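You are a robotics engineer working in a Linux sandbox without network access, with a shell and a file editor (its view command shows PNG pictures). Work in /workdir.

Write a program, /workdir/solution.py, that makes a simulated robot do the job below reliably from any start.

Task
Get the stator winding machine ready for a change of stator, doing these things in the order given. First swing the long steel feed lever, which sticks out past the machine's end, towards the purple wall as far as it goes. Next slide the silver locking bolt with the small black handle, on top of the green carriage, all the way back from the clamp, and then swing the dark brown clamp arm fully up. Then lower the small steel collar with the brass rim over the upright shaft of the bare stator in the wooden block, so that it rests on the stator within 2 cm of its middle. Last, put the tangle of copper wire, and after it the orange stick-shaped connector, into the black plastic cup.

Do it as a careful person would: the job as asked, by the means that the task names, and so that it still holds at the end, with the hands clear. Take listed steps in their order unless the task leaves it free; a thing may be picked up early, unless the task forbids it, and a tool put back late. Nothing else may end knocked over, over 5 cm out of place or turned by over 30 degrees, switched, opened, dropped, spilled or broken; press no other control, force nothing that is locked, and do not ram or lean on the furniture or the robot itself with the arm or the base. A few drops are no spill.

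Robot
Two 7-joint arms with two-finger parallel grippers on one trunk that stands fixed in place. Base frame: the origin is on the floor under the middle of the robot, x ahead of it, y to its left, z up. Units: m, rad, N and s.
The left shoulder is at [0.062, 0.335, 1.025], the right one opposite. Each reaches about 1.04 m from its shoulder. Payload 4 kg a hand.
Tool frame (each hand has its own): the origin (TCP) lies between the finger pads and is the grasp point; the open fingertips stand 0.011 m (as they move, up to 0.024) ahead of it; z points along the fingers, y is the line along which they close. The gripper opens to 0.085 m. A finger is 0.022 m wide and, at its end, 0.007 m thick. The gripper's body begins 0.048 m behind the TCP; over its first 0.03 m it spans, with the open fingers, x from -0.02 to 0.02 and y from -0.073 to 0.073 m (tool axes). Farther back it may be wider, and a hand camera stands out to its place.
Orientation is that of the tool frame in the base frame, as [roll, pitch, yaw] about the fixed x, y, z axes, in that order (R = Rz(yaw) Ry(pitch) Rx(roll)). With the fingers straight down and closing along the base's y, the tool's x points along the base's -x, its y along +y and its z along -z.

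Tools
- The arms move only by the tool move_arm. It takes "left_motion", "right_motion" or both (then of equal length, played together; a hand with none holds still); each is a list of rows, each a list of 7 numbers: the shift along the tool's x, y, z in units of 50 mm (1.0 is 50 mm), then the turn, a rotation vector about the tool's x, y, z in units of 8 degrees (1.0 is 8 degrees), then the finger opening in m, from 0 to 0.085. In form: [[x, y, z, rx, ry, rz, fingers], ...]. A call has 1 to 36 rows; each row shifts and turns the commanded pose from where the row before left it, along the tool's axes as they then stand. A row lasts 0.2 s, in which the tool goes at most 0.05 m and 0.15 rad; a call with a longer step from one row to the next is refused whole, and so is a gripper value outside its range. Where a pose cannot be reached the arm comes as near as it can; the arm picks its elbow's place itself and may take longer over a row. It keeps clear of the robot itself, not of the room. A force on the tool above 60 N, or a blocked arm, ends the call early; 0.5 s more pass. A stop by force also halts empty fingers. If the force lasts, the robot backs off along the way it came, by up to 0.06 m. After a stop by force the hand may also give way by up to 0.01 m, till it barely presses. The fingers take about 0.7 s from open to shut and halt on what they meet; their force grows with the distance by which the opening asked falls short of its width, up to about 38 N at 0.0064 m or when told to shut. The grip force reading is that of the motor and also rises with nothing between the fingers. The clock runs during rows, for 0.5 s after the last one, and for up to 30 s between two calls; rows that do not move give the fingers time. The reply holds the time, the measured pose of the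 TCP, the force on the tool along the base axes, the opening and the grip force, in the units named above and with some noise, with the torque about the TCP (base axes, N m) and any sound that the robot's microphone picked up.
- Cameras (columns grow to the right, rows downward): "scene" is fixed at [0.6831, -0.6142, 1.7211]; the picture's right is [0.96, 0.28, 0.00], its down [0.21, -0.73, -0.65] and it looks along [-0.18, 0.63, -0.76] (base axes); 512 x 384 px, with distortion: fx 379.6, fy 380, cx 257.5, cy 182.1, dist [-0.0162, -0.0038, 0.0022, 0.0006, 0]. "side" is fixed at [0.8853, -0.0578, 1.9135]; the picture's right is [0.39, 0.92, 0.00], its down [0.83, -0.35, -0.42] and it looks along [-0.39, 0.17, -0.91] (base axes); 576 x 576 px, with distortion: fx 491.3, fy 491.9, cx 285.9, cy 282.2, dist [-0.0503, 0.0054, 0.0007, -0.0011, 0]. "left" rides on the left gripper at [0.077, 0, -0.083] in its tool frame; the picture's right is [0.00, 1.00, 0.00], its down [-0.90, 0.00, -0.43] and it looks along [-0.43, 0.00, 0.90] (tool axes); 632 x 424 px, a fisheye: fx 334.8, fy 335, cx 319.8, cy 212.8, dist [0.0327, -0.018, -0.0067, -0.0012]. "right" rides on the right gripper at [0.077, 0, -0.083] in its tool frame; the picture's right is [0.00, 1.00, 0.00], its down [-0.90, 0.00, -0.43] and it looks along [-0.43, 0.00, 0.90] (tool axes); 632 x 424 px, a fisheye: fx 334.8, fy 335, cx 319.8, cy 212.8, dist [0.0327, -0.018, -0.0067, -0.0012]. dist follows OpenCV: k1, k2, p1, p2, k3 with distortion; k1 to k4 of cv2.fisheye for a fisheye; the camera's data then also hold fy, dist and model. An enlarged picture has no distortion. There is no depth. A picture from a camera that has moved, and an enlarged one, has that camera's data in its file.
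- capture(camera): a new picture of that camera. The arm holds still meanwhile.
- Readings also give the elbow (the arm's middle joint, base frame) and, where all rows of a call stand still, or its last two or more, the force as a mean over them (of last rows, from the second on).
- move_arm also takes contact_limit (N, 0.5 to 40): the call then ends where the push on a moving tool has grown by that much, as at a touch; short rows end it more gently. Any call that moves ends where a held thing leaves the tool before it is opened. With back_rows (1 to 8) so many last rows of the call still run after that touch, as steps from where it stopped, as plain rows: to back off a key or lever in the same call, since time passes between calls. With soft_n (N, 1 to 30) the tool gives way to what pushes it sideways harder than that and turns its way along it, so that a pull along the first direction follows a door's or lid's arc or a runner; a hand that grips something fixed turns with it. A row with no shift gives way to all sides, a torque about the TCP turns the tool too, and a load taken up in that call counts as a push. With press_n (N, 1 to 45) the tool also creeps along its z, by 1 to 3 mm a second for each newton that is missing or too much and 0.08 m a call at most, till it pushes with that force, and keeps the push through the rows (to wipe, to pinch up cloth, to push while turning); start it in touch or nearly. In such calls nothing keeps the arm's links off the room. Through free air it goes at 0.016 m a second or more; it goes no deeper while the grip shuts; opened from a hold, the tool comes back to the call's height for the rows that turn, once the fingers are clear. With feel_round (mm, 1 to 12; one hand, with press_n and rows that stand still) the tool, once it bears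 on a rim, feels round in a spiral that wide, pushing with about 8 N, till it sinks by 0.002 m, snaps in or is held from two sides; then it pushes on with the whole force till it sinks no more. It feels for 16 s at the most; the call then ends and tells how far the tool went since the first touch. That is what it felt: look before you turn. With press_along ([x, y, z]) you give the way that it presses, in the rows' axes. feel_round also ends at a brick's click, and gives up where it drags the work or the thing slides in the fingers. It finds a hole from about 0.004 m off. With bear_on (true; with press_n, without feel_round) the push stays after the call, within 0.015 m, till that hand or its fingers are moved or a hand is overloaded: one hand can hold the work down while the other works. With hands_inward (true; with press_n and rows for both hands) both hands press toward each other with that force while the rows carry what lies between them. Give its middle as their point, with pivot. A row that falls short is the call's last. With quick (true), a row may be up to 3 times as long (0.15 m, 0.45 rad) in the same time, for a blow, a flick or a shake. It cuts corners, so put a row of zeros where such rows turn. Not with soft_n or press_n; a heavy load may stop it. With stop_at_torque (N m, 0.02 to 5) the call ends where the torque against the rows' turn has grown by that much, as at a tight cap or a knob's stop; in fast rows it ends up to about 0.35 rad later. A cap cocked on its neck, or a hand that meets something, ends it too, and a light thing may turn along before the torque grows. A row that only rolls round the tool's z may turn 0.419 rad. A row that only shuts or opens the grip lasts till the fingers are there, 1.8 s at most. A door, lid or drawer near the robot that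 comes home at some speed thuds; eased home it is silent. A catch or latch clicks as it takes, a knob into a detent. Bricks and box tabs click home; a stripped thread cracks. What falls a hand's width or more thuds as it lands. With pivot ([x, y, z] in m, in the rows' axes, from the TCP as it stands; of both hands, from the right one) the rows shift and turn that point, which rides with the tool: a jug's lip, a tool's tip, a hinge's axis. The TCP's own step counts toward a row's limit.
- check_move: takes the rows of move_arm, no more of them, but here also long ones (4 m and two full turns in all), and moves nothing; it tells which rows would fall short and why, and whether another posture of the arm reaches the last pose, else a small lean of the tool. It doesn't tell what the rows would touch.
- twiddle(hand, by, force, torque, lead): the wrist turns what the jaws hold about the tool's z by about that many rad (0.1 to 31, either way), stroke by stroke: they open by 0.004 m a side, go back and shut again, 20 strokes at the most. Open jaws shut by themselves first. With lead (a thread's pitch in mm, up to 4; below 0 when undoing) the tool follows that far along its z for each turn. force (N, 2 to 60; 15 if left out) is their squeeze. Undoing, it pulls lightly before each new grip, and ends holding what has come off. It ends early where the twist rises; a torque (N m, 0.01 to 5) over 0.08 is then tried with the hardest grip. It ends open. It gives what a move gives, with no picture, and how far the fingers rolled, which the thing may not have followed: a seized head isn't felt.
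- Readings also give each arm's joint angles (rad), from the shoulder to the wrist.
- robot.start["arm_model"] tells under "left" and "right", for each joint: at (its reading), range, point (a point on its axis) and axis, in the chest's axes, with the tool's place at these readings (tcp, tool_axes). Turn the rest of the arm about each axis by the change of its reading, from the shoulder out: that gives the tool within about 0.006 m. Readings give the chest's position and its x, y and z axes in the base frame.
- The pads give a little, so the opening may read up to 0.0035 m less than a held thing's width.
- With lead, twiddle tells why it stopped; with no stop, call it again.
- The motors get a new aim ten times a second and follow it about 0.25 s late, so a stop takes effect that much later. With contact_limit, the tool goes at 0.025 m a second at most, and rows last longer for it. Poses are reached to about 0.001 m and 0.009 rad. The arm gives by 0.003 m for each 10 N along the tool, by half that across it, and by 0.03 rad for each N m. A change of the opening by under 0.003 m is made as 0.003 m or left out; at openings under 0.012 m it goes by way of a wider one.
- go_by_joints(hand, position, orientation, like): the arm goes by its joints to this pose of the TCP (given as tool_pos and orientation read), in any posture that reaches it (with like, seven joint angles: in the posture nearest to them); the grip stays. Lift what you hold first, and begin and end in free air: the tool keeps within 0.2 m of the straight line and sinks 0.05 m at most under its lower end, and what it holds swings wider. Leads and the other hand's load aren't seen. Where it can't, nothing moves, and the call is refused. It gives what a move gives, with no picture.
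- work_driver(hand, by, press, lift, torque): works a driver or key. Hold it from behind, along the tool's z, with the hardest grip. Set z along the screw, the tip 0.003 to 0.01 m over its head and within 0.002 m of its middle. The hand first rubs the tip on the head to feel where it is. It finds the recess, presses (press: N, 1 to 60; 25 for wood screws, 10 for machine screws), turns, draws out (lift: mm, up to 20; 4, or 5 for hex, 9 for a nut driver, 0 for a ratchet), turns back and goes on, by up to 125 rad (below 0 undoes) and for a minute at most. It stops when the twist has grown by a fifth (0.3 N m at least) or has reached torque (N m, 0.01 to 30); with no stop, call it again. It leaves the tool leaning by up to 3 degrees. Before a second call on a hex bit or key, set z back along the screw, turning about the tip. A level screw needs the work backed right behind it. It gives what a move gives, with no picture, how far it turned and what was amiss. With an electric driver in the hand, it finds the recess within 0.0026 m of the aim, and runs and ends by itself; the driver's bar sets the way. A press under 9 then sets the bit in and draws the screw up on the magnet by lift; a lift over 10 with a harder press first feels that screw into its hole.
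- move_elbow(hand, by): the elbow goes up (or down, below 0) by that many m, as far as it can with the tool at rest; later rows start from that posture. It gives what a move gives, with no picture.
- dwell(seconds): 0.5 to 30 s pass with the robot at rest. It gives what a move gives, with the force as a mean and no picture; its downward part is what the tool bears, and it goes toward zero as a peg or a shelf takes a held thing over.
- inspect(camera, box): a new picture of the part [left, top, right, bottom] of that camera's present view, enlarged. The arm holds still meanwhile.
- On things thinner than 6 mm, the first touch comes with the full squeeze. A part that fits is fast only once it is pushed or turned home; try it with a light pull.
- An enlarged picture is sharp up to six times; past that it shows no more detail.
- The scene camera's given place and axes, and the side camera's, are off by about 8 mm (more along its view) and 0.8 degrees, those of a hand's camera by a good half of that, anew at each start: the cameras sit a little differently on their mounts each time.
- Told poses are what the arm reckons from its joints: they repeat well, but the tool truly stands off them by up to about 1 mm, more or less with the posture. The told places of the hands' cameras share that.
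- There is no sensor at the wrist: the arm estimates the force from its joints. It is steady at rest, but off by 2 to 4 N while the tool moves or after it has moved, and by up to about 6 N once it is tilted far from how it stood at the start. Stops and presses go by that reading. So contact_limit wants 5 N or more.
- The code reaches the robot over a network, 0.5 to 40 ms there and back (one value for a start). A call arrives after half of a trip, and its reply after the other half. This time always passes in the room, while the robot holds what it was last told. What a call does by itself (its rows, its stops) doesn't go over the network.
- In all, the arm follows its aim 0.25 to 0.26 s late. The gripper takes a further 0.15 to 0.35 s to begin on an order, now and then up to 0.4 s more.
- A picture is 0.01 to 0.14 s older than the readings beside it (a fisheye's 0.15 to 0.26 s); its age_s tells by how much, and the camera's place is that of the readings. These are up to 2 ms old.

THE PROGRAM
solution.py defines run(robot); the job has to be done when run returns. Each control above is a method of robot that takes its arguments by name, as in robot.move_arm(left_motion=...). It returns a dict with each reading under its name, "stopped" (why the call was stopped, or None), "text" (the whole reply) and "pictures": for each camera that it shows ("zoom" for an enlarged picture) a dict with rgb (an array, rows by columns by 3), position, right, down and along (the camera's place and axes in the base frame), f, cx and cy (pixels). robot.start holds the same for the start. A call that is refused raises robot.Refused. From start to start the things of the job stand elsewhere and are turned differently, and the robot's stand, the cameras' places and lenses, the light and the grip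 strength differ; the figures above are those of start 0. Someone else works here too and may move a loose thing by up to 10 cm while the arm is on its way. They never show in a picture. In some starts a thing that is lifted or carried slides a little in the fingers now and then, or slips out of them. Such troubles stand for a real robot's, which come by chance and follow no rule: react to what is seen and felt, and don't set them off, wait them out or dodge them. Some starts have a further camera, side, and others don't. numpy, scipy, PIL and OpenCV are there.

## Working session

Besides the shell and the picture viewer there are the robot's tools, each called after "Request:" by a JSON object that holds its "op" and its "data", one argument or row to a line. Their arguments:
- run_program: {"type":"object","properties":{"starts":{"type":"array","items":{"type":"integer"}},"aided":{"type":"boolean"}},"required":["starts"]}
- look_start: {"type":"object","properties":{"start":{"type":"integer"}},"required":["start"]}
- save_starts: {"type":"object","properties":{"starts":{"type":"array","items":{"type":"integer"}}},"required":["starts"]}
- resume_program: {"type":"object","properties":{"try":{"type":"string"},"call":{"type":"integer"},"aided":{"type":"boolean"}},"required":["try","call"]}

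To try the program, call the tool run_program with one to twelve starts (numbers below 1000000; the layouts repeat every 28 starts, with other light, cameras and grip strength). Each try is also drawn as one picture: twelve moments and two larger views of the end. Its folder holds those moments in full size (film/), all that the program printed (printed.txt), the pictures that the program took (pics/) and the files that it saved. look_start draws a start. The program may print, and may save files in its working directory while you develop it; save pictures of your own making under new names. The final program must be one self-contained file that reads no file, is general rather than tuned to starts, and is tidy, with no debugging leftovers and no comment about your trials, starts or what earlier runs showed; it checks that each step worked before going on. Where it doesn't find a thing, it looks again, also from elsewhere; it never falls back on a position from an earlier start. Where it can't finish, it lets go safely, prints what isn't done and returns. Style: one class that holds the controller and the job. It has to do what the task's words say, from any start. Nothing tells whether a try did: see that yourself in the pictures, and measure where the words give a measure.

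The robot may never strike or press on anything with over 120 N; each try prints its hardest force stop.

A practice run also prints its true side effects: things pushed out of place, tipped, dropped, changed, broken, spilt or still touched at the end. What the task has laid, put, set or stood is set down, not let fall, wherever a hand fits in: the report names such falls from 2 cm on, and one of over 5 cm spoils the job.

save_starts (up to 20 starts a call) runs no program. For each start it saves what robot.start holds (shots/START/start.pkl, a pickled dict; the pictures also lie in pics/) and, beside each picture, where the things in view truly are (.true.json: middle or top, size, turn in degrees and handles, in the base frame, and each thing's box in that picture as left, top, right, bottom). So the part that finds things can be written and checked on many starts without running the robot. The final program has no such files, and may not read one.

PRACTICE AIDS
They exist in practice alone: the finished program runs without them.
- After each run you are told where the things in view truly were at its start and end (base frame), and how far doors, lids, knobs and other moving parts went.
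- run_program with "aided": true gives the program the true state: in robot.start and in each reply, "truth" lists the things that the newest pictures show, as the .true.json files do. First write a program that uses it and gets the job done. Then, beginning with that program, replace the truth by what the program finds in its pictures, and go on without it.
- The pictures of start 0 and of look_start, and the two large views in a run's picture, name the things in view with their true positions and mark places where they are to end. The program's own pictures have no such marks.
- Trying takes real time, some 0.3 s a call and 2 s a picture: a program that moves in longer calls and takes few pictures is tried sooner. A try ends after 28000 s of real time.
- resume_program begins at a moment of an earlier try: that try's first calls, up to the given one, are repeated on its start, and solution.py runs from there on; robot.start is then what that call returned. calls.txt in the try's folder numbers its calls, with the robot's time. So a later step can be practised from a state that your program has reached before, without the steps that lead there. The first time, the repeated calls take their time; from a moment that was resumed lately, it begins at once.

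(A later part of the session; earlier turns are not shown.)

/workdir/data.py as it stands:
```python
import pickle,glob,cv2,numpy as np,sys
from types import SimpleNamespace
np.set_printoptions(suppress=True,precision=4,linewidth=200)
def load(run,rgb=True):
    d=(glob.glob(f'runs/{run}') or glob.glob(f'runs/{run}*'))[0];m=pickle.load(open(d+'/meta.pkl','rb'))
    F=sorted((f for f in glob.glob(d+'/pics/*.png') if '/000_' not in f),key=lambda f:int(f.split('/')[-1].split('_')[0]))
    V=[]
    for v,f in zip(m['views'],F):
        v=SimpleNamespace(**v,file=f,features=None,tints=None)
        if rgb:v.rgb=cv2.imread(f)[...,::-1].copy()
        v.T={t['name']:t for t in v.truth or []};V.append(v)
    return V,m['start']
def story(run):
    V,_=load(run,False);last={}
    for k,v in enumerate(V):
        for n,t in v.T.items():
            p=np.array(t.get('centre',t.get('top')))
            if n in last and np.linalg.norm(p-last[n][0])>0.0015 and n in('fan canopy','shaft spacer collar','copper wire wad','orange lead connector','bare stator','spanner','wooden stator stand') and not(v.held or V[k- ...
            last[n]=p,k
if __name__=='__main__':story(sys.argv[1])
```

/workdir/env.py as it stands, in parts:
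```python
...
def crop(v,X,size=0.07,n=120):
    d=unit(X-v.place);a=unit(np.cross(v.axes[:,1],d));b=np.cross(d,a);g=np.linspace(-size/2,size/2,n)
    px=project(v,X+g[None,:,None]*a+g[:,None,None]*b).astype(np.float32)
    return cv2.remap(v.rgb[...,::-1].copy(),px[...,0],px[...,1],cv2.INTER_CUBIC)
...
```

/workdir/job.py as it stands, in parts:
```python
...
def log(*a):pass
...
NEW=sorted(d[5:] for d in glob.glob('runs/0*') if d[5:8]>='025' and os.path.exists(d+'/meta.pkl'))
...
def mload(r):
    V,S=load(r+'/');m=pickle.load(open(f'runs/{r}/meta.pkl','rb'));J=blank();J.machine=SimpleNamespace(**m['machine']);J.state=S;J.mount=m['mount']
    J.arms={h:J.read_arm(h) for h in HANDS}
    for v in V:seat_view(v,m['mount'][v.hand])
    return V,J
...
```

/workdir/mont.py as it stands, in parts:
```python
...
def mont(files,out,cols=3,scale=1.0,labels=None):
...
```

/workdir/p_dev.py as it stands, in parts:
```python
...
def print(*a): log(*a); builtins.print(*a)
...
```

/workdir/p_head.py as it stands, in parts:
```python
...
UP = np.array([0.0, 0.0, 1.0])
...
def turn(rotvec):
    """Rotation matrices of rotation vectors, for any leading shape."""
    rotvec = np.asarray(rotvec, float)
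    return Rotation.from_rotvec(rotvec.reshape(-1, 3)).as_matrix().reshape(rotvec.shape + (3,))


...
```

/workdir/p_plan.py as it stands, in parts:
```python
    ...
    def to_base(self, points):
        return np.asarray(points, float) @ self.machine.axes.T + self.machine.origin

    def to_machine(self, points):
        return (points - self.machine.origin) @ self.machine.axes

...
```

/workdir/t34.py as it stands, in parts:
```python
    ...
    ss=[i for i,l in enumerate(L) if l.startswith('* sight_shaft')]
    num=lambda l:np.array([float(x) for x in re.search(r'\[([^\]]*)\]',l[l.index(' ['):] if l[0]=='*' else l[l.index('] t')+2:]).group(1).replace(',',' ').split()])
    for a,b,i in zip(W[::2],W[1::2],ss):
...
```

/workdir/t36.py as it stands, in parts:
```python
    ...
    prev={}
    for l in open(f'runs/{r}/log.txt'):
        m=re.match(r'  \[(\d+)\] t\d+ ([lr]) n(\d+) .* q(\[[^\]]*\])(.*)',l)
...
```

```bash
cd /workdir && for r in runs/02[5-7]_*; do python3 data.py ${r#runs/} 2>/dev/null | grep -v "\[-\?[0-9]\. \+-\?[0-9]\. " | sed "s/^/${r#runs/} /" | cut -c1-170; done; cat mont.py; python3 - <<'EOF'
from job import *
V,J=mload('029_start48')
W=[v for v in V[31:] ]
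print(len(W))
for k,v in enumerate(V):
    if k>=30 and k<60:print(k,v.hand,v.tag[:2],(J.to_machine(v.place)*1000).round(),v.file.split('/')[-1])
EOF
```

```text
025_start10 25 149 ['approach:wire', 'take:wire'] copper wire wad (seen 24) [-21. -22.   0.] [0.733 0.223 0.855] -44.0 0
025_start9 26 133 ['approach:wire', 'take:wire'] copper wire wad (seen 25) [-11.  -6.   0.] [0.709 0.275 0.855] -45.0 0
026_start10 34 215 ['watch:wire', 'take:wire'] copper wire wad (seen 33) [-12.  -3.   0.] [0.737 0.237 0.855] -45.0 0
026_start11 20 102 ['look', 'whereabouts:collar'] shaft spacer collar (seen 19) [ 0. -6.  0.] [0.665 0.093 0.865] -46.0 0
026_start11 34 182 ['watch:wire', 'take:wire'] copper wire wad (seen 33) [-12.  -7.   0.] [0.64  0.208 0.855] -44.0 0
026_start13 30 161 ['watch:wire', 'take:wire'] copper wire wad (seen 29) [-13.  -4.   0.] [0.67  0.241 0.855] -45.0 0
026_start14 19 94 ['watch:collar', 'take:collar'] shaft spacer collar (seen 18) [ -5. -57.   0.] [0.648 0.101 0.865] -31.0 0
026_start6 28 154 ['watch:wire', 'take:wire'] copper wire wad (seen 27) [-11.  -3.   0.] [0.667 0.235 0.855] 50.0 0
026_start6 29 162 ['watch:wire', 'take:wire'] copper wire wad (seen 28) [ 16. -26.   0.] [0.683 0.209 0.855] 51.0 0
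027_start17 30 165 ['watch:connector', 'take:connector'] orange lead connector (seen 29) [74. 60.  0.] [ 0.647 -0.142  0.856] -45.0 90
027_start18 37 170 ['watch:wire', 'take:wire'] copper wire wad (seen 36) [-10.  -1.   0.] [0.598 0.169 0.855] -45.0 0
027_start22 19 94 ['watch:collar', 'take:collar'] shaft spacer collar (seen 18) [ 21. -63.   0.] [0.719 0.07  0.865] -38.0 0
import sys,cv2,numpy as np
def mont(files,out,cols=3,scale=1.0,labels=None):
    ims=[cv2.imread(f) if isinstance(f,str) else f for f in files]
    ims=[cv2.resize(i,None,fx=scale,fy=scale,interpolation=cv2.INTER_AREA if scale<1 else cv2.INTER_CUBIC) for i in ims]
    h=max(i.shape[0] for i in ims);w=max(i.shape[1] for i in ims)
    rows=(len(ims)+cols-1)//cols
    M=np.zeros((rows*h,cols*w,3),np.uint8)
    for k,i in enumerate(ims):
        y,x=k//cols*h,k%cols*w
        M[y:y+i.shape[0],x:x+i.shape[1]]=i
        l=labels[k] if labels else (files[k][-32:] if isinstance(files[k],str) else str(k))
        cv2.putText(M,str(l),(x+3,y+14),0,0.45,(0,255,255),1)
    cv2.imwrite(out,M)
if __name__=='__main__':
    mont(sys.argv[4:],sys.argv[1],int(sys.argv[2]),float(sys.argv[3]))
52
30 right ['watch:connector', 'take:connector'] [-68.  66. 165.] 236_right.png
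31 left ['look', 'whereabouts:connector'] [122. 130. 249.] 242_left.png
32 left ['look', 'whereabouts:connector'] [-175.   73.  244.] 245_left.png
33 left ['look', 'whereabouts:connector'] [-56.  49. 258.] 248_left.png
34 left ['look', 'whereabouts:connector'] [-133.  148.  242.] 251_left.png
35 left ['look', 'whereabouts:connector'] [-204.   79.  254.] 255_left.png
36 left ['look', 'whereabouts:connector'] [ 21.  60. 330.] 258_left.png
37 left ['look', 'whereabouts:connector'] [232. 217. 193.] 261_left.png
38 left ['look', 'whereabouts:connector'] [175. 258. 224.] 264_left.png
39 left ['look', 'whereabouts:connector'] [ 38. 152. 323.] 268_left.png
40 left ['look', 'whereabouts:connector'] [190. 270. 193.] 271_left.png
41 left ['look', 'whereabouts:connector'] [ 68. 104. 323.] 274_left.png
42 left ['look', 'whereabouts:connector'] [-170.  141.  279.] 277_left.png
43 left ['look', 'whereabouts:connector'] [-202.  133.  254.] 281_left.png
44 left ['look', 'whereabouts:connector'] [ 21.  61. 329.] 284_left.png
45 left ['look', 'whereabouts:connector'] [191. 178. 254.] 287_left.png
46 left ['look', 'whereabouts:connector'] [174. 256. 223.] 290_left.png
47 left ['look', 'whereabouts:connector'] [190. 272. 193.] 294_left.png
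48 left ['look', 'whereabouts:connector'] [ 70.  86. 323.] 297_left.png
49 left ['look', 'whereabouts:connector'] [-203.  134.  255.] 300_left.png
50 left ['look', 'whereabouts:connector'] [-68. 104. 324.] 303_left.png
51 left ['look', 'whereabouts:connector'] [172. 257. 226.] 307_left.png
52 left ['look', 'whereabouts:connector'] [  2.  54. 329.] 310_left.png
53 left ['look', 'whereabouts:connector'] [ 61. 124. 324.] 313_left.png
54 left ['look', 'whereabouts:connector'] [-169.  142.  278.] 316_left.png
55 left ['look', 'whereabouts:connector'] [-170.  140.  278.] 320_left.png
56 left ['look', 'whereabouts:connector'] [-121.   85.  308.] 323_left.png
57 left ['look', 'whereabouts:connector'] [ 40. 153. 322.] 326_left.png
58 left ['look', 'whereabouts:connector'] [191. 272. 194.] 329_left.png
59 left ['look', 'whereabouts:connector'] [173. 257. 224.] 333_left.png
```

```bash
cd /workdir && cat > t4.py <<'EOF'
from job import *
V,J=mload('029_start48')
X=J.to_base([0.0,0.07,0.03])
K=[31,34,35,37,38,39,40,42,33]
mont([crop(V[k],X,0.26,420) for k in K],'v/a.png',3,1.0,[f'{k} {(J.to_machine(V[k].place)*1000).round()}' for k in K])
EOF
python3 t4.py
```

```text
(no output)
```

View /workdir/v/a.png

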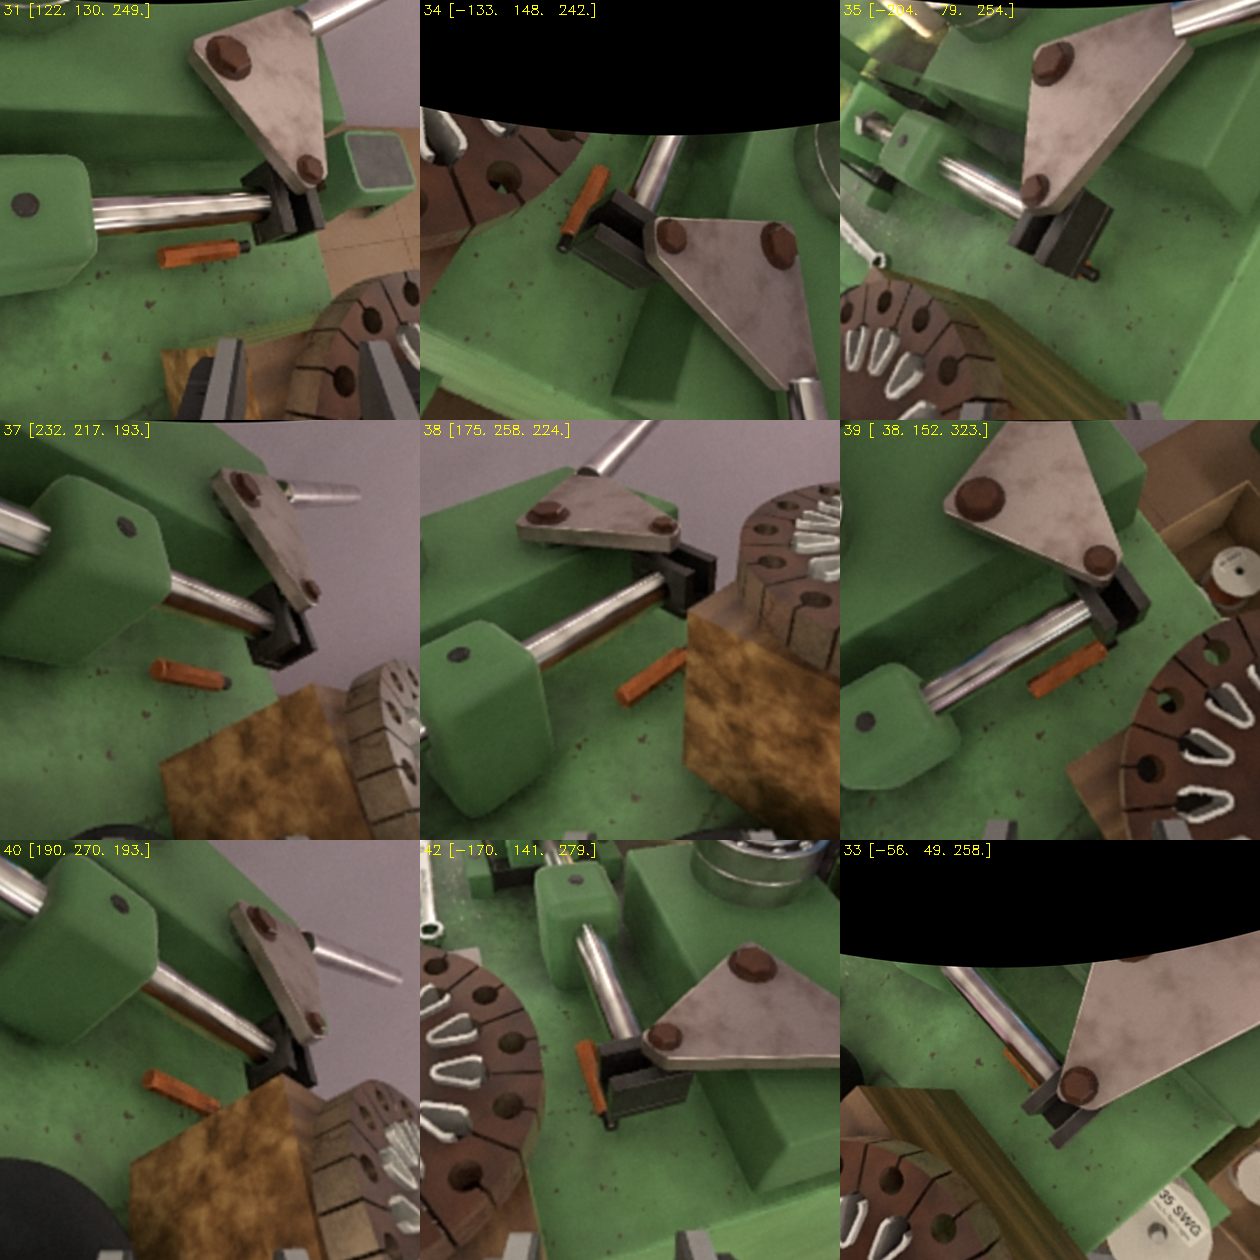

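```bash
cd /workdir && grep -n -B14 -A6 "left the" runs/029_start44/log.txt | cut -c1-210 | tail -32; echo; for r in runs/02[5-9]_*; do grep -H -B1 "left the" $r/log.txt | cut -c1-150 | sed 's/.log.txt//'; done
```

```text
358-  [332] t555 l n3 [0.6398, 0.1636, 1.0088] F[-1.3, 0.3, 1.4] o0.0316 g0.0 q[0.4, 0.7, 0.2, 1.1, -0.0, 1.3, -1.7]   
359-  [333] t560 l n17 [0.5911, -0.1075, 0.9625] F[-0.5, -0.1, 0.8] o0.0316 g0.0 q[1.0, 1.0, 0.1, 0.8, 0.5, 1.4, -1.5]   
360-  [335] snap 43 left ['watch:connector', 'take:connector', 'put_in_cup:connector']
361-* fit_thing connector <c[ 0.6123 -0.0938  0.8565] h45 q1.82>   
362-* confirm connector True  TRUE [0.609, -0.097, 0.856] yaw-45.0 tilt90 err[3.3 3.2 0.5] 
363-* watch connector True   
364-  [336] t562 l n3 [0.5904, -0.1075, 0.9615] F[-0.9, -1.0, 1.1] o0.0284 g0.1 q[1.0, 1.0, 0.1, 0.8, 0.5, 1.4, -1.5]   
365-  [337] t565 l n2 [0.5991, -0.1023, 0.9067] F[0.4, -0.1, -0.1] o0.0284 g0.0 q[1.0, 1.0, 0.1, 0.9, 0.5, 1.3, -1.6]   
366-  [339] snap 44 left ['watch:connector', 'take:connector', 'put_in_cup:connector']
367-* fit_thing connector <c[ 0.6121 -0.0938  0.8565] h45 q1.80>   
368-* confirm connector True  TRUE [0.609, -0.097, 0.856] yaw-45.0 tilt90 err[3.1 3.2 0.5] 
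369-* watch connector True   
370-  [340] t568 l n2 [0.6043, -0.1003, 0.8783] F[-1.0, -0.3, 0.1] o0.0284 g0.1 q[0.9, 1.0, 0.1, 0.9, 0.5, 1.2, -1.6]   
371-  [341] t569 l n3 [0.6042, -0.1005, 0.8784] F[-0.6, -1.2, 1.3] o0.0133 g20.6 q[0.9, 1.0, 0.1, 0.9, 0.5, 1.2, -1.6]   
372:  [342] t571 l n6 [0.5911, -0.1076, 0.9616] F[-1.2, -0.2, -0.3] o0.0 g17.1 q[1.0, 1.0, 0.1, 0.8, 0.5, 1.4, -1.6] stopped in row 6 (left hand): the held thing left the tool; the commanded p  
373-  [343] dwell thud
374-  [344] t574 l n3 [0.5911, -0.1075, 0.9615] F[-1.1, -0.2, -0.3] o0.0503 g0.0 q[1.0, 1.0, 0.1, 0.8, 0.5, 1.4, -1.6]   
375-* holding  False   
376-* take connector False   
377-  [345] t577 l n10 [0.477, -0.0605, 0.9598] F[0.3, -1.0, 0.1] o0.0503 g0.0 q[1.8, 0.6, 1.2, 2.1, 1.0, -0.3, -2.5]   
378-  [347] snap 45 left ['look', 'whereabouts:connector', 'put_in_cup:connector']

runs/026_start11-  [96] t224 l n3 [0.6598, 0.0987, 0.8938] F[0.9, 0.8, 0.2] o0.0232 g32.4 q[0.4, 0.6, 0.1, 1.7, -0.1, 0.3, 0.1]   
runs/026_start11:  [97] t225 l n7 [0.66, 0.099, 0.9328] F[1.3, 1.1, -3.9] o0.0 g23.1 q[0.4, 0.6, 0.1, 1.6, -0.1, 0.5, 0.1] stopped in row 5 (l
runs/026_start13-  [96] t223 l n3 [0.6731, 0.0865, 0.884] F[0.1, 0.3, 1.7] o0.0245 g33.8 q[-0.1, 0.9, -0.5, 1.2, -0.2, 0.9, 1.3]   
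runs/026_start13:  [97] t225 l n8 [0.6728, 0.0851, 0.9624] F[0.6, -0.8, -1.8] o0.0 g27.1 q[-0.1, 0.8, -0.5, 1.1, -0.2, 1.1, 1.2] stopped in ro
runs/026_start14-  [118] t270 l n3 [0.6446, 0.109, 0.884] F[0.6, -0.9, 3.3] o0.0249 g31.0 q[-0.2, 0.8, -0.5, 1.5, -0.4, 0.6, 1.4]   
runs/026_start14:  [119] t272 l n8 [0.6443, 0.1097, 0.9646] F[1.5, -1.6, 1.0] o0.0 g24.3 q[-0.2, 0.7, -0.4, 1.4, -0.4, 0.8, 1.3] stopped in ro
runs/026_start16-* find cup True <[0.6613 0.1866 0.85  ] h0 q0.39> TRUE [0.662, 0.189, 0.87] yaw-45.0 tilt0 err[ -0.7  -2.4 -20. ] 
runs/026_start16:  [395] t828 l n17 [0.5359, 0.3998, 1.1354] F[-2.4, 1.4, 2.3] o0.0 g32.7 q[-1.0, 0.7, -1.7, 1.3, 0.7, 1.6, -0.4] stopped in r
runs/027_start24-  [960] t1202 l n3 [0.6821, 0.0869, 0.8836] F[1.0, -1.2, 1.9] o0.0231 g37.9 q[0.3, 0.9, -0.2, 1.1, 0.2, 1.1, -0.3]   
runs/027_start24:  [961] t1204 l n8 [0.6819, 0.0872, 0.9353] F[1.3, -1.3, 1.7] o0.0 g30.8 q[0.3, 0.8, -0.2, 1.0, 0.2, 1.2, -0.3] stopped in ro
runs/029_start43-  [96] t219 l n3 [0.6885, 0.2017, 0.8911] F[0.5, -0.7, 0.7] o0.0232 g31.4 q[0.1, 0.7, -0.1, 1.6, -0.2, 0.5, 0.5]   
runs/029_start43:  [97] t220 l n8 [0.6857, 0.2028, 0.9218] F[-0.6, -0.5, -1.4] o0.0 g23.2 q[0.1, 0.6, -0.0, 1.6, -0.2, 0.5, 0.4] stopped in ro
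runs/029_start44-  [341] t569 l n3 [0.6042, -0.1005, 0.8784] F[-0.6, -1.2, 1.3] o0.0133 g20.6 q[0.9, 1.0, 0.1, 0.9, 0.5, 1.2, -1.6]   
runs/029_start44:  [342] t571 l n6 [0.5911, -0.1076, 0.9616] F[-1.2, -0.2, -0.3] o0.0 g17.1 q[1.0, 1.0, 0.1, 0.8, 0.5, 1.4, -1.6] stopped in r
```

```bash
cd /workdir && awk '/plan_take collar/{c++} c==2' runs/029_start44/log.txt | head -40 | cut -c1-200; echo ...; awk '/plan_take collar/{c++} c==3' runs/029_start44/log.txt | head -42 | cut -c1-200
```

```text
* plan_take collar <left [0.756, 0.12, 0.882, 0.625, -0.615, -0.778] o0.036 gap7.0 c1.6 pullNone>   
  [108] t238 l n3 [0.6711, 0.0926, 1.084] F[-0.3, -0.1, 0.3] o0.0408 g0.0 q[0.4, 0.8, -0.1, 0.5, 0.1, 1.7, 0.3]   
  [109] t241 l n8 [0.739, 0.1338, 0.9635] F[-0.1, -1.2, 0.3] o0.0405 g0.0 q[-0.3, 0.8, -0.7, 1.5, -0.3, 0.3, 1.0]   
  [111] snap 24 left ['watch:collar', 'take:collar', 'fit_collar']
* fit_thing collar <c[0.7624 0.1134 0.865 ] h0 q2.15>   
* confirm collar True  TRUE [0.762, 0.116, 0.865] yaw51.0 tilt0 err[ 0.4 -2.6  0. ] 
* watch collar True   
  [112] t244 l n3 [0.7391, 0.1341, 0.9636] F[-0.7, -0.1, -0.4] o0.0364 g0.1 q[-0.4, 0.8, -0.7, 1.5, -0.3, 0.3, 1.0]   
  [113] t247 l n2 [0.7514, 0.1249, 0.911] F[0.2, 0.2, -1.4] o0.0364 g0.0 q[-0.3, 0.9, -0.7, 1.5, -0.3, 0.2, 1.1]   
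  [115] snap 25 left ['watch:collar', 'take:collar', 'fit_collar']
* fit_thing collar <c[0.7628 0.1136 0.865 ] h0 q2.02>   
* confirm collar True  TRUE [0.762, 0.116, 0.865] yaw51.0 tilt0 err[ 0.8 -2.4  0. ] 
* watch collar True   
  [116] t250 l n2 [0.7573, 0.1193, 0.882] F[0.2, -0.9, -1.1] o0.0364 g0.1 q[-0.3, 1.0, -0.7, 1.5, -0.2, 0.1, 1.1]   
  [117] t252 l n3 [0.7568, 0.1195, 0.8823] F[0.2, -0.7, 0.5] o0.0248 g20.2 q[-0.3, 1.0, -0.7, 1.5, -0.2, 0.1, 1.1]   
  [118] t254 l n8 [0.7407, 0.1351, 0.9635] F[0.0, -1.4, -1.1] o0.0248 g20.6 q[-0.4, 0.8, -0.7, 1.5, -0.3, 0.3, 1.0]   
* holding  True   
* take collar True   
  [120] t260 l n16 [0.5258, 0.1087, 1.1062] F[-0.9, 0.5, -0.7] o0.0248 g20.7 q[-0.9, 0.5, -1.2, 1.8, -0.4, 0.7, 1.2]   
  [122] snap 26 left ['sight_shaft', 'seat_collar', 'fit_collar']
  [123] t262 l n3 [0.5784, 0.1303, 1.1058] F[0.2, -1.4, -2.0] o0.0248 g20.6 q[-0.8, 0.6, -1.1, 1.6, -0.3, 0.8, 1.2]   
  [125] snap 27 left ['sight_shaft', 'seat_collar', 'fit_collar']
* fit_rings  [0.5747 0.0622 1.0525] 0.7009   
* fit_rings  [0.5295 0.1018 1.0872] 0.4478   
* fit_rings  [0.5811 0.1227 1.087 ] 0.4862   
* sight_shaft  [ 0.5715  0.0696  1.0863  0.3375 -0.8138 -1.1747]   
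* holding  True   
  [127] t265 l n2 [0.5715, 0.0698, 1.1063] F[-0.5, -1.4, -1.3] o0.0248 g21.0 q[-0.6, 0.5, -1.1, 1.6, -0.3, 0.7, 1.1]   
  [128] t267 l n2 [0.571, 0.0691, 1.0927] F[-0.9, -0.5, -2.1] o0.0248 g21.1 q[-0.6, 0.6, -1.1, 1.7, -0.3, 0.6, 1.1]   
  [129] t268 l n8 [0.5715, 0.0691, 1.0864] F[-1.0, -0.6, 0.6] o0.0248 g20.9 q[-0.6, 0.6, -1.1, 1.7, -0.3, 0.6, 1.1] stopped in row 5 (left hand): the force on the tool changed by as much as w  
  [130] t269 l n1 [0.5716, 0.0689, 1.0914] F[-0.7, -1.2, -1.3] o0.0248 g20.6 q[-0.6, 0.6, -1.1, 1.7, -0.3, 0.6, 1.1]   
  [131] t270 l n2 [0.5713, 0.0703, 1.0909] F[-1.3, -0.6, -1.6] o0.0248 g21.0 q[-0.6, 0.6, -1.1, 1.7, -0.3, 0.6, 1.1]   
  [132] t272 l n7 [0.5715, 0.0703, 1.0864] F[-0.7, -1.4, -1.0] o0.0248 g20.8 q[-0.6, 0.6, -1.1, 1.7, -0.3, 0.6, 1.1] stopped in row 5 (left hand): the force on the tool changed by as much as w  
  [133] t272 l n1 [0.5711, 0.0702, 1.0913] F[-1.2, -1.3, -2.3] o0.0248 g21.5 q[-0.6, 0.6, -1.1, 1.7, -0.3, 0.6, 1.1]   
  [134] t273 l n2 [0.5718, 0.0694, 1.0915] F[0.5, -0.2, -1.5] o0.0248 g20.8 q[-0.6, 0.6, -1.1, 1.7, -0.3, 0.6, 1.1]   
  [135] t275 l n8 [0.5722, 0.0699, 1.0864] F[-0.6, 0.3, 1.2] o0.0248 g21.3 q[-0.6, 0.6, -1.1, 1.7, -0.3, 0.6, 1.1] stopped in row 5 (left hand): the force on the tool changed by as much as w  
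  [136] t275 l n1 [0.5719, 0.0699, 1.0917] F[-1.7, -0.4, -1.1] o0.0248 g20.5 q[-0.6, 0.6, -1.1, 1.6, -0.3, 0.6, 1.1]   
  [137] t276 l n2 [0.5712, 0.0691, 1.0908] F[-0.4, -0.8, -1.0] o0.0248 g20.9 q[-0.6, 0.6, -1.1, 1.7, -0.3, 0.6, 1.1]   
  [138] t278 l n7 [0.5718, 0.0691, 1.0864] F[-0.1, -0.6, -0.2] o0.0248 g21.0 q[-0.6, 0.6, -1.1, 1.7, -0.3, 0.6, 1.1] stopped in row 5 (left hand): the force on the tool changed by as much as w  
  [139] t278 l n1 [0.5706, 0.0691, 1.0921] F[-0.1, -0.9, -1.8] o0.0248 g21.0 q[-0.6, 0.6, -1.1, 1.7, -0.3, 0.6, 1.1]   
...
* plan_take collar <left [0.756, 0.12, 0.882, 0.538, -0.684, -0.904] o0.036 gap7.0 c1.8 pullNone>   
  [265] t430 l n3 [0.6469, -0.0061, 1.0111] F[0.2, -1.0, 0.8] o0.0405 g0.0 q[1.1, 1.0, 0.6, 0.9, 0.4, 1.3, -0.7]   
  [266] t435 l n23 [0.7398, 0.1394, 0.962] F[-0.4, -0.1, -1.4] o0.0405 g0.0 q[-0.3, 0.8, -0.5, 1.4, -0.7, 0.5, 1.4]   
  [268] snap 32 left ['watch:collar', 'take:collar', 'fit_collar']
* fit_thing collar <c[0.7618 0.1132 0.865 ] h0 q2.12>   
* confirm collar True  TRUE [0.761, 0.115, 0.865] yaw59.0 tilt0 err[ 0.8 -1.8  0. ] 
* watch collar True   
  [269] t438 l n3 [0.7398, 0.1394, 0.9624] F[0.5, 0.3, -1.0] o0.0364 g0.0 q[-0.3, 0.8, -0.5, 1.4, -0.7, 0.5, 1.4]   
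  [270] t440 l n2 [0.7502, 0.1283, 0.9102] F[0.2, -0.2, -1.2] o0.0364 g0.0 q[-0.3, 0.9, -0.6, 1.5, -0.7, 0.4, 1.5]   
  [272] snap 33 left ['watch:collar', 'take:collar', 'fit_collar']
* fit_thing collar <c[0.7618 0.113  0.865 ] h0 q2.03>   
* confirm collar True  TRUE [0.761, 0.115, 0.865] yaw59.0 tilt0 err[ 0.8 -2.   0. ] 
* watch collar True   
  [273] t444 l n2 [0.7568, 0.1197, 0.882] F[0.0, -0.9, -0.5] o0.0364 g0.0 q[-0.3, 1.0, -0.6, 1.4, -0.7, 0.3, 1.6]   
  [274] t446 l n3 [0.7568, 0.1195, 0.883] F[-0.1, -0.9, 0.9] o0.0231 g20.8 q[-0.3, 1.0, -0.6, 1.4, -0.7, 0.3, 1.6]   
  [275] t447 l n6 [0.7407, 0.1396, 0.9632] F[1.3, -0.6, -2.6] o0.0231 g20.4 q[-0.3, 0.8, -0.5, 1.4, -0.7, 0.5, 1.5]   
* holding  True   
* take collar True   
  [277] t453 l n16 [0.5255, 0.1071, 1.1068] F[0.4, -0.3, -2.2] o0.0231 g21.0 q[-0.6, 0.3, -0.7, 1.8, -0.8, 0.8, 1.5]   
  [279] snap 34 left ['sight_shaft', 'seat_collar', 'fit_collar']
  [280] t455 l n3 [0.577, 0.129, 1.1063] F[-0.9, -2.0, -2.4] o0.0231 g20.6 q[-0.5, 0.4, -0.7, 1.6, -0.7, 0.9, 1.5]   
  [282] snap 35 left ['sight_shaft', 'seat_collar', 'fit_collar']
* fit_rings  [0.5748 0.0623 1.0528] 0.6978   
* fit_rings  [0.5292 0.0992 1.0875] 0.4497   
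* fit_rings  [0.5806 0.1218 1.0877] 0.4642   
* sight_shaft  [ 0.5713  0.0705  1.087   0.3457 -0.8017 -1.1607]   
* holding  True   
  [284] t459 l n2 [0.5717, 0.0723, 1.1079] F[-0.5, -0.3, -1.5] o0.0231 g21.0 q[-0.4, 0.4, -0.7, 1.6, -0.7, 0.8, 1.4]   
  [285] t461 l n2 [0.5723, 0.0699, 1.0927] F[0.1, -0.3, -1.9] o0.0231 g21.2 q[-0.4, 0.4, -0.7, 1.7, -0.7, 0.7, 1.4]   
  [286] t463 l n8 [0.5722, 0.0699, 1.0871] F[-1.2, 0.2, 0.0] o0.0231 g20.7 q[-0.4, 0.4, -0.7, 1.7, -0.7, 0.7, 1.4] stopped in row 5 (left hand): the force on the tool changed by as much as w  
  [287] t464 l n1 [0.5711, 0.0698, 1.0925] F[-0.4, 0.0, -1.0] o0.0231 g20.9 q[-0.4, 0.4, -0.7, 1.7, -0.7, 0.7, 1.4]   
  [288] t464 l n2 [0.5713, 0.071, 1.0919] F[0.0, -0.6, -2.0] o0.0231 g20.7 q[-0.4, 0.4, -0.7, 1.7, -0.7, 0.7, 1.4]   
  [289] t466 l n7 [0.5721, 0.0711, 1.087] F[-0.3, -0.7, -0.3] o0.0231 g21.4 q[-0.4, 0.4, -0.7, 1.7, -0.7, 0.7, 1.4] stopped in row 4 (left hand): the force on the tool changed by as much as w  
  [290] t467 l n1 [0.5713, 0.0705, 1.0921] F[0.0, -1.2, -1.5] o0.0231 g21.3 q[-0.4, 0.4, -0.7, 1.7, -0.7, 0.7, 1.4]   
  [291] t468 l n2 [0.5715, 0.0706, 1.092] F[-0.1, -1.0, -1.3] o0.0231 g21.1 q[-0.4, 0.4, -0.7, 1.7, -0.7, 0.7, 1.4]   
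  [292] t469 l n8 [0.5723, 0.0708, 1.0873] F[-1.3, 1.3, 0.0] o0.0231 g21.0 q[-0.4, 0.4, -0.7, 1.7, -0.7, 0.7, 1.4] stopped in row 5 (left hand): the force on the tool changed by as much as w  
  [293] t470 l n1 [0.5715, 0.0705, 1.0924] F[0.2, -0.3, -2.0] o0.0231 g20.4 q[-0.4, 0.4, -0.7, 1.7, -0.7, 0.7, 1.4]   
  [294] t471 l n2 [0.5718, 0.0706, 1.0923] F[0.1, -0.2, -1.9] o0.0231 g21.5 q[-0.4, 0.4, -0.7, 1.7, -0.7, 0.7, 1.4]   
  [295] t473 l n8 [0.5707, 0.0705, 1.0698] F[0.7, -1.8, -1.0] o0.0231 g20.7 q[-0.4, 0.4, -0.7, 1.7, -0.7, 0.7, 1.5]   
* holding  True   
* thread_collar  True   
  [297] t477 l n2 [0.5709, 0.0707, 1.0111] F[-1.0, 0.6, 0.7] o0.0231 g20.8 q[-0.4, 0.6, -0.8, 1.8, -0.8, 0.5, 1.6] stopped in row 2 (left hand): the force on the tool changed by as much as w  
```

```bash
cd /workdir && cat > t29.py <<'EOF'
from job import *
import sys
for r in NEW:
    if r<sys.argv[1]:continue
    V,J=mload(r);L=open(f'runs/{r}/log.txt').read().split('\n')
    W=[(k,v) for k,v in enumerate(V) if v.tag[0].startswith('sight')]
    ss=[i for i,l in enumerate(L) if l.startswith('* sight_shaft')]
    for (k,v),(k2,v2),i in zip(W[::2],W[1::2],ss):
        num=lambda l:np.array([float(x) for x in re.search(r'\[([^\]]*)\]',l[l.index(' ['):] if l[0]=='*' else l[l.index('] t')+2:]).group(1).replace(',',' ').split()])
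        onto=num(L[i]);top=num(L[i-3]);c1=num(L[i-2]);c2=num(L[i-1])
        j=next(j for j in range(i,len(L)) if L[j].startswith('* thread'))
        ok='True' in L[j];A=turn(onto[5]*UP)
        t=v.T['shaft spacer collar'];st=np.array(v.T['bare stator']['centre'][:2]+[1.054]);g=V[k-1].T['shaft spacer collar']
        f=lambda x:np.round(x@A*1000,1)
        T=[num(L[q]) for q in range(i,j) if 'force on the tool' in L[q]]
        first=T[0] if T else onto
        print(r[:3],r[9:],v.hand[0],'tilt%2.0f'%np.degrees(np.linalg.norm(onto[3:5])),'ctilt',t['tilt'],'o%.1f'%(v.opening*1e3),'top',f(top-st),'c',f(c1-t['centre']),f(c2-v2.T['shaft spacer collar']['centre']),'hit',f(num(L[j-2])-onto[:3])[:2] if ok else None,'z%.1f'%((first[2]-onto[2])*1000),len(T))
EOF
python3 t29.py 028
```

```text
028 17 l tilt26 ctilt 0 o23.1 top [-0.9 -0.3  0.3] c [ 0.1 -0.1  0.6] [-0.3 -0.3 -0.1] hit [0.4 0. ] z0.0 0
028 20 l tilt16 ctilt 0 o24.8 top [-1.  -0.6 -4.5] c [-0.2  0.7 -4.2] [-0.7 -0.1 -4.7] hit [ 0.3 -0.4] z0.0 0
028 22 l tilt28 ctilt 0 o23.1 top [ 0.9 -0.1 -1.5] c [ 0.9 -0.1 -1.1] [ 1.4  0.5 -1.6] hit [ 0.3 -0.1] z-0.1 2
028 24 l tilt25 ctilt 0 o24.9 top [ 0.8 -2.  -4.4] c [ 0.9 -2.3 -3.8] [ 1.1 -1.8 -3.8] hit [ 0.5 -0.2] z0.1 3
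029 40 l tilt28 ctilt 0 o23.0 top [ 0.3 -0.9  2.4] c [ 1.6 -1.3  2.1] [ 1.5 -1.6  2.7] hit [ 0.6 -0.5] z0.0 1
029 41 l tilt29 ctilt 0 o24.4 top [-0.6  0.3 -2. ] c [ 0.3  0.9 -1.3] [-0.5  0.8 -1.2] hit [ 0.1 -0.4] z0.4 2
029 42 l tilt27 ctilt 0 o23.2 top [ 1.3  1.6 -1. ] c [ 1.8  2.2 -0.7] [ 1.5  1.2 -0.6] hit [0.3 0.5] z0.1 1
029 43 l tilt27 ctilt 2 o23.2 top [ 0.3  0.2 -0.7] c [1.1 0.4 1.4] [1.1 0.1 1. ] hit [0.1 0.3] z2.2 4
029 44 l tilt50 ctilt 0 o24.8 top [ 2.9 -0.4 -1.5] c [ 2.2 -0.4 -0.8] [ 2.2 -0.8 -1. ] hit None z0.1 40
029 44 l tilt50 ctilt 0 o23.1 top [ 2.8 -0.3 -1.2] c [ 2.6 -0.9 -1.5] [ 3.2 -0.7 -1.3] hit [-0.2 -0.6] z0.1 3
029 45 l tilt27 ctilt 0 o23.2 top [ 0.6 -1.4 -5.5] c [ 0.6 -0.4 -5.4] [ 1.1 -0.8 -4.7] hit [ 0.3 -0.1] z0.0 0
029 46 l tilt47 ctilt 1 o24.0 top [ 1.3 -0.4 -2. ] c [ 1.5 -0.8 -2.2] [ 1.5  0.  -2.3] hit [ 0.2 -0.4] z0.0 4
029 47 l tilt15 ctilt 0 o23.0 top [1.6 0.4 1.8] c [2.9 1.1 1.8] [2.9 1.2 1.4] hit [0.7 0.2] z0.0 0
029 48 l tilt15 ctilt 0 o24.4 top [-0.6 -2.5 -0.9] c [-0.4 -2.2 -1.1] [ 0.  -1.7 -0.8] hit [ 0.5 -0.3] z-0.1 17
029 49 r tilt28 ctilt 2 o23.1 top [ 0.3 -1.8  0.9] c [ 0.8 -1.3  1.8] [ 0.9 -1.9  2.2] hit [ 0.8 -0. ] z1.1 9
029 50 l tilt28 ctilt 0 o23.0 top [1.7 0.7 1. ] c [3.1 1.1 1.4] [2.8 0.9 1. ] hit [0.6 0.3] z-0.2 4
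029 51 l tilt29 ctilt 0 o23.2 top [0.6 0.4 2.2] c [-0.4  0.8  2.6] [0.7 0.8 2.1] hit [0.5 0.1] z-0.7 8
```

```bash
cd /workdir && cat > t5.py <<'EOF'
from job import *
import sys
ims=[]
for r in sys.argv[1:]:
    L=open(f'runs/{r}/log.txt').read().split('\n')
    for i in [i for i,l in enumerate(L) if l.startswith('* sight_shaft') and '[' in l]:
        num=lambda l:np.array([float(x) for x in re.search(r'\[([^\]]*)\]',l[l.index(' ['):] if l[0]=='*' else l[l.index('] t')+2:]).group(1).replace(',',' ').split()])
        onto=num(L[i]);j=next(j for j in range(i,len(L)) if L[j].startswith('* thread'));A=turn(onto[5]*UP)
        T=[(num(L[q])-onto[:3])@A*1000 for q in range(i,j) if 'force on the tool' in L[q]]
        im=np.full((400,400,3),255,np.uint8);P=lambda t:(int(200+t[0]*70),int(200-t[1]*70))
        for a in range(-2,3):cv2.line(im,P((a,-3)),P((a,3)),(200,200,200));cv2.line(im,P((-3,a)),P((3,a)),(200,200,200))
        for k,t in enumerate(T):cv2.circle(im,P(t),3,(0,0,255),-1);cv2.putText(im,'%.1f'%(t[2]-np.median([x[2] for x in T])),P(t),0,0.35,(0,0,0))
        if 'True' in L[j]:cv2.circle(im,P((num(L[j-2])-onto[:3])@A*1000),31,(0,160,0),2)
        cv2.putText(im,r,(5,390),0,0.5,(0,0,0));ims.append(im)
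mont(ims,'v/a.png',3,1.0,['']*len(ims))
EOF
python3 t5.py 029_start44 029_start48 029_start49 029_start51 029_start50
```

```text
(no output)
```

View /workdir/v/a.png

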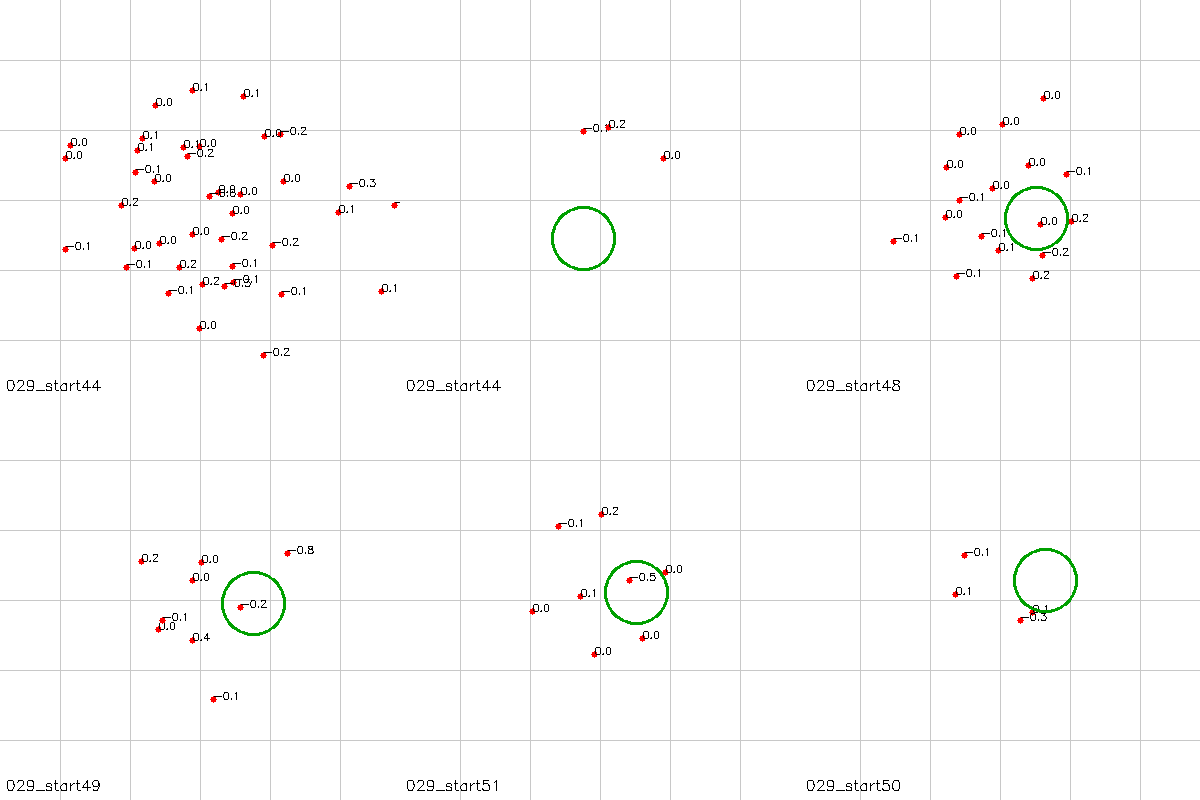

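```bash
cd /workdir && grep -l feel_round *.py old*/*.py 2>/dev/null; grep -n -B3 -A10 feel_round p_job_old.py | head -60; grep -l "feel_round" runs/*/calls.txt | tr '\n' ' '; grep -h -i "felt\|feel" runs/*/log.txt runs/*/printed.txt 2>/dev/null | cut -c1-330 | head -30
```

```text
p_job_old.py
old2/p_job_old.py
124-        self.move(hand, [shifted(way[0], -0.003 * UP)], contact_limit=8)
125-        log('left above seat', self.aim[hand][:3] - way[0][:3])
126-        if self.aim[hand][2] - way[0][2] > 0.06:
127:            self.state = self.robot.move_arm(**{f"{hand}_motion": [[0] * 7] * 3}, press_n=8, feel_round=4,
128-                                             press_along=(-UP @ axes_of(self.aim[hand])).tolist())
129-            log(self.state["text"][:600])
130-            self.aim[hand] = self.measured(hand)
131-            log('felt', self.aim[hand][:3] - way[0][:3])
132-            self.move(hand, [shifted(self.aim[hand], (way[0][2] - self.aim[hand][2] - 0.003) * UP)], contact_limit=8)
133-            log('left above seat', self.aim[hand][:3] - way[0][:3])
134-        self.snap(hand)
135-        self.fingers(hand, 0.045)
136-        self.held = None
137-        self.move(hand, [shifted(self.aim[hand], 0.09 * UP)])
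felt [ 0.0008 -0.0004 -0.0015]
felt [ 0.0001 -0.0004 -0.0011]
felt [ 0.0013 -0.      0.0744]
felt [ 0.0003  0.0006 -0.0013]
felt [-0.0006 -0.0002 -0.0013]
felt [ 0.0008 -0.0003  0.0745]
```

```bash
cd /workdir && for f in $(grep -l "^felt" runs/*/log.txt runs/*/printed.txt 2>/dev/null); do echo == $f; grep -B5 "^felt" $f | cut -c1-520; done | head -70
```

```text
== runs/012_start10/log.txt
right_mean force: [-0.83, -0.32, 0.42]
right_torque: [-0.14, 0.04, 0.07]
right_opening: 0.0496
right_gripper_force: 0.0
right_jo
felt [ 0.0008 -0.0004 -0.0015]
== runs/012_start8/log.txt
right_mean force: [1.16, -0.76, -1.0]
right_torque: [0.03, 0.49, 0.01]
right_opening: 0.0509
right_gripper_force: 0.0
right_joint a
felt [ 0.0001 -0.0004 -0.0011]
== runs/012_start9/log.txt
right_mean force: [0.1, 0.17, 0.7]
right_torque: [0.07, 0.29, -0.04]
right_opening: 0.0495
right_gripper_force: 0.0
right_joint angles:
felt [ 0.0013 -0.      0.0744]
== runs/010_start3/printed.txt
right_mean force: [-0.52, -3.83, -2.82]
right_torque: [0.57, -0.38, 0.28]
right_opening: 0.0504
right_gripper_force: 0.0
right_joi
felt [ 0.0003  0.0006 -0.0013]
== runs/010_start5/printed.txt
right_mean force: [-2.79, 0.7, -0.68]
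right_torque: [-0.07, -0.48, -0.14]
right_opening: 0.0504
right_gripper_force: 0.0
right_joint an
felt [-0.0006 -0.0002 -0.0013]
== runs/010_start6/printed.txt
right_mean force: [0.37, 0.94, 0.85]
right_torque: [-0.38, 0.22, -0.12]
right_opening: 0.0504
right_gripper_force: 0.1
right_joint angles
felt [ 0.0008 -0.0003  0.0745]
```

```bash
cd /workdir && for f in runs/012_start9/log.txt runs/010_start6/printed.txt runs/012_start8/log.txt; do echo == $f; grep -A22 "^left above seat" $f | head -24 | grep -v "^right_\|^left_[a-z]*:\|^left_tool\|joint" | cut -c1-420; done; sed -n 1,5p runs/012_start9/calls.txt | cut -c1-200
```

```text
== runs/012_start9/log.txt
left above seat [ 0.0001 -0.0003  0.0746]
  [122] t232 l n3 [0.5733, 0.0727, 1.095] F[0.0, 2.3, 6.8] o0.0231 g20.5 q[0.2, 0.3, -0.3, 1.5, 0.1, 0.8, 0.0]   ['the left tool went since the first touch']
time_s: 231.7
left_ft_force: [0.0, 2.3, 6.8]
left_mean force: [1.95, 1.07, 6.38]
left_gripper_force: 20.5
felt [ 0.0013 -0.      0.0744]
  [123] t233 l n3 [0.5738, 0.0726, 1.0917] F[2.3, -0.4, -2.7] o0.0231 g21.1 q[0.3, 0.3, -0.2, 1.5, 0.1, 0.8, 0.0] stopped in row 1 (left hand): the force on the tool changed by as much as w  
left above seat [ 0.0018 -0.0001  0.0711]
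  [125] snap 29 left ['fit_collar', 'run', 'run']
== runs/010_start6/printed.txt
left above seat [-0.0007 -0.      0.0749]
  [105] t193 l n3 [0.5367, 0.0355, 1.0957] F[-3.8, 1.0, 8.2] o0.023 g34.4 q[1.3, 0.3, 1.0, 1.6, -0.4, 0.9, 0.3]   ['the left tool went since the first touch', 'stops so far']
time_s: 192.8
left_ft_force: [-3.8, 1.0, 8.2]
left_mean force: [-1.87, -1.36, 7.12]
left_gripper_force: 34.4
felt [ 0.0008 -0.0003  0.0745]
  [106] t194 l n3 [0.5365, 0.0358, 1.0955] F[-1.8, 0.1, 0.3] o0.023 g34.5 q[1.3, 0.3, 1.0, 1.6, -0.4, 0.9, 0.3] stopped in row 1 (left hand): the force on the tool changed by as much as was asked; the commanded pose now lies on the row's line, as far along as the tool got  ['stops so far', 'stopped in row 1 (left hand)']
left above seat [ 0.0006 -0.      0.0743]
  [108] snap 25 left ['fit_collar', 'run', 'run']
== runs/012_start8/log.txt
left above seat [0.     0.001  0.0749]
  [122] t225 l n3 [0.5261, -0.0044, 1.017] F[-0.6, 0.9, 0.8] o0.023 g28.0 q[0.6, 0.3, 0.0, 1.7, -0.1, 0.6, 0.2] stopped in row 3 (left hand): it sank and bears again, or is held from two   ['the left tool went since the first touch']
time_s: 224.8
left_ft_force: [-0.6, 0.9, 0.8]
left_mean force: [-1.04, 0.47, 2.4]
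left_gripper_force: 28.0
felt [ 0.0001 -0.0004 -0.0011]
  [123] t226 l n1 [0.526, -0.0043, 1.017] F[-1.1, 1.2, 3.4] o0.023 g28.0 q[0.6, 0.3, 0.0, 1.7, -0.1, 0.6, 0.2]   
left above seat [ 0.     -0.0003 -0.0011]
  [125] snap 29 left ['fit_collar', 'run', 'run']
1 7.4 s go_by_joints
2 15.1 s go_by_joints
3 18.7 s move_arm
4 19.7 s dwell
5 19.7 s capture
```

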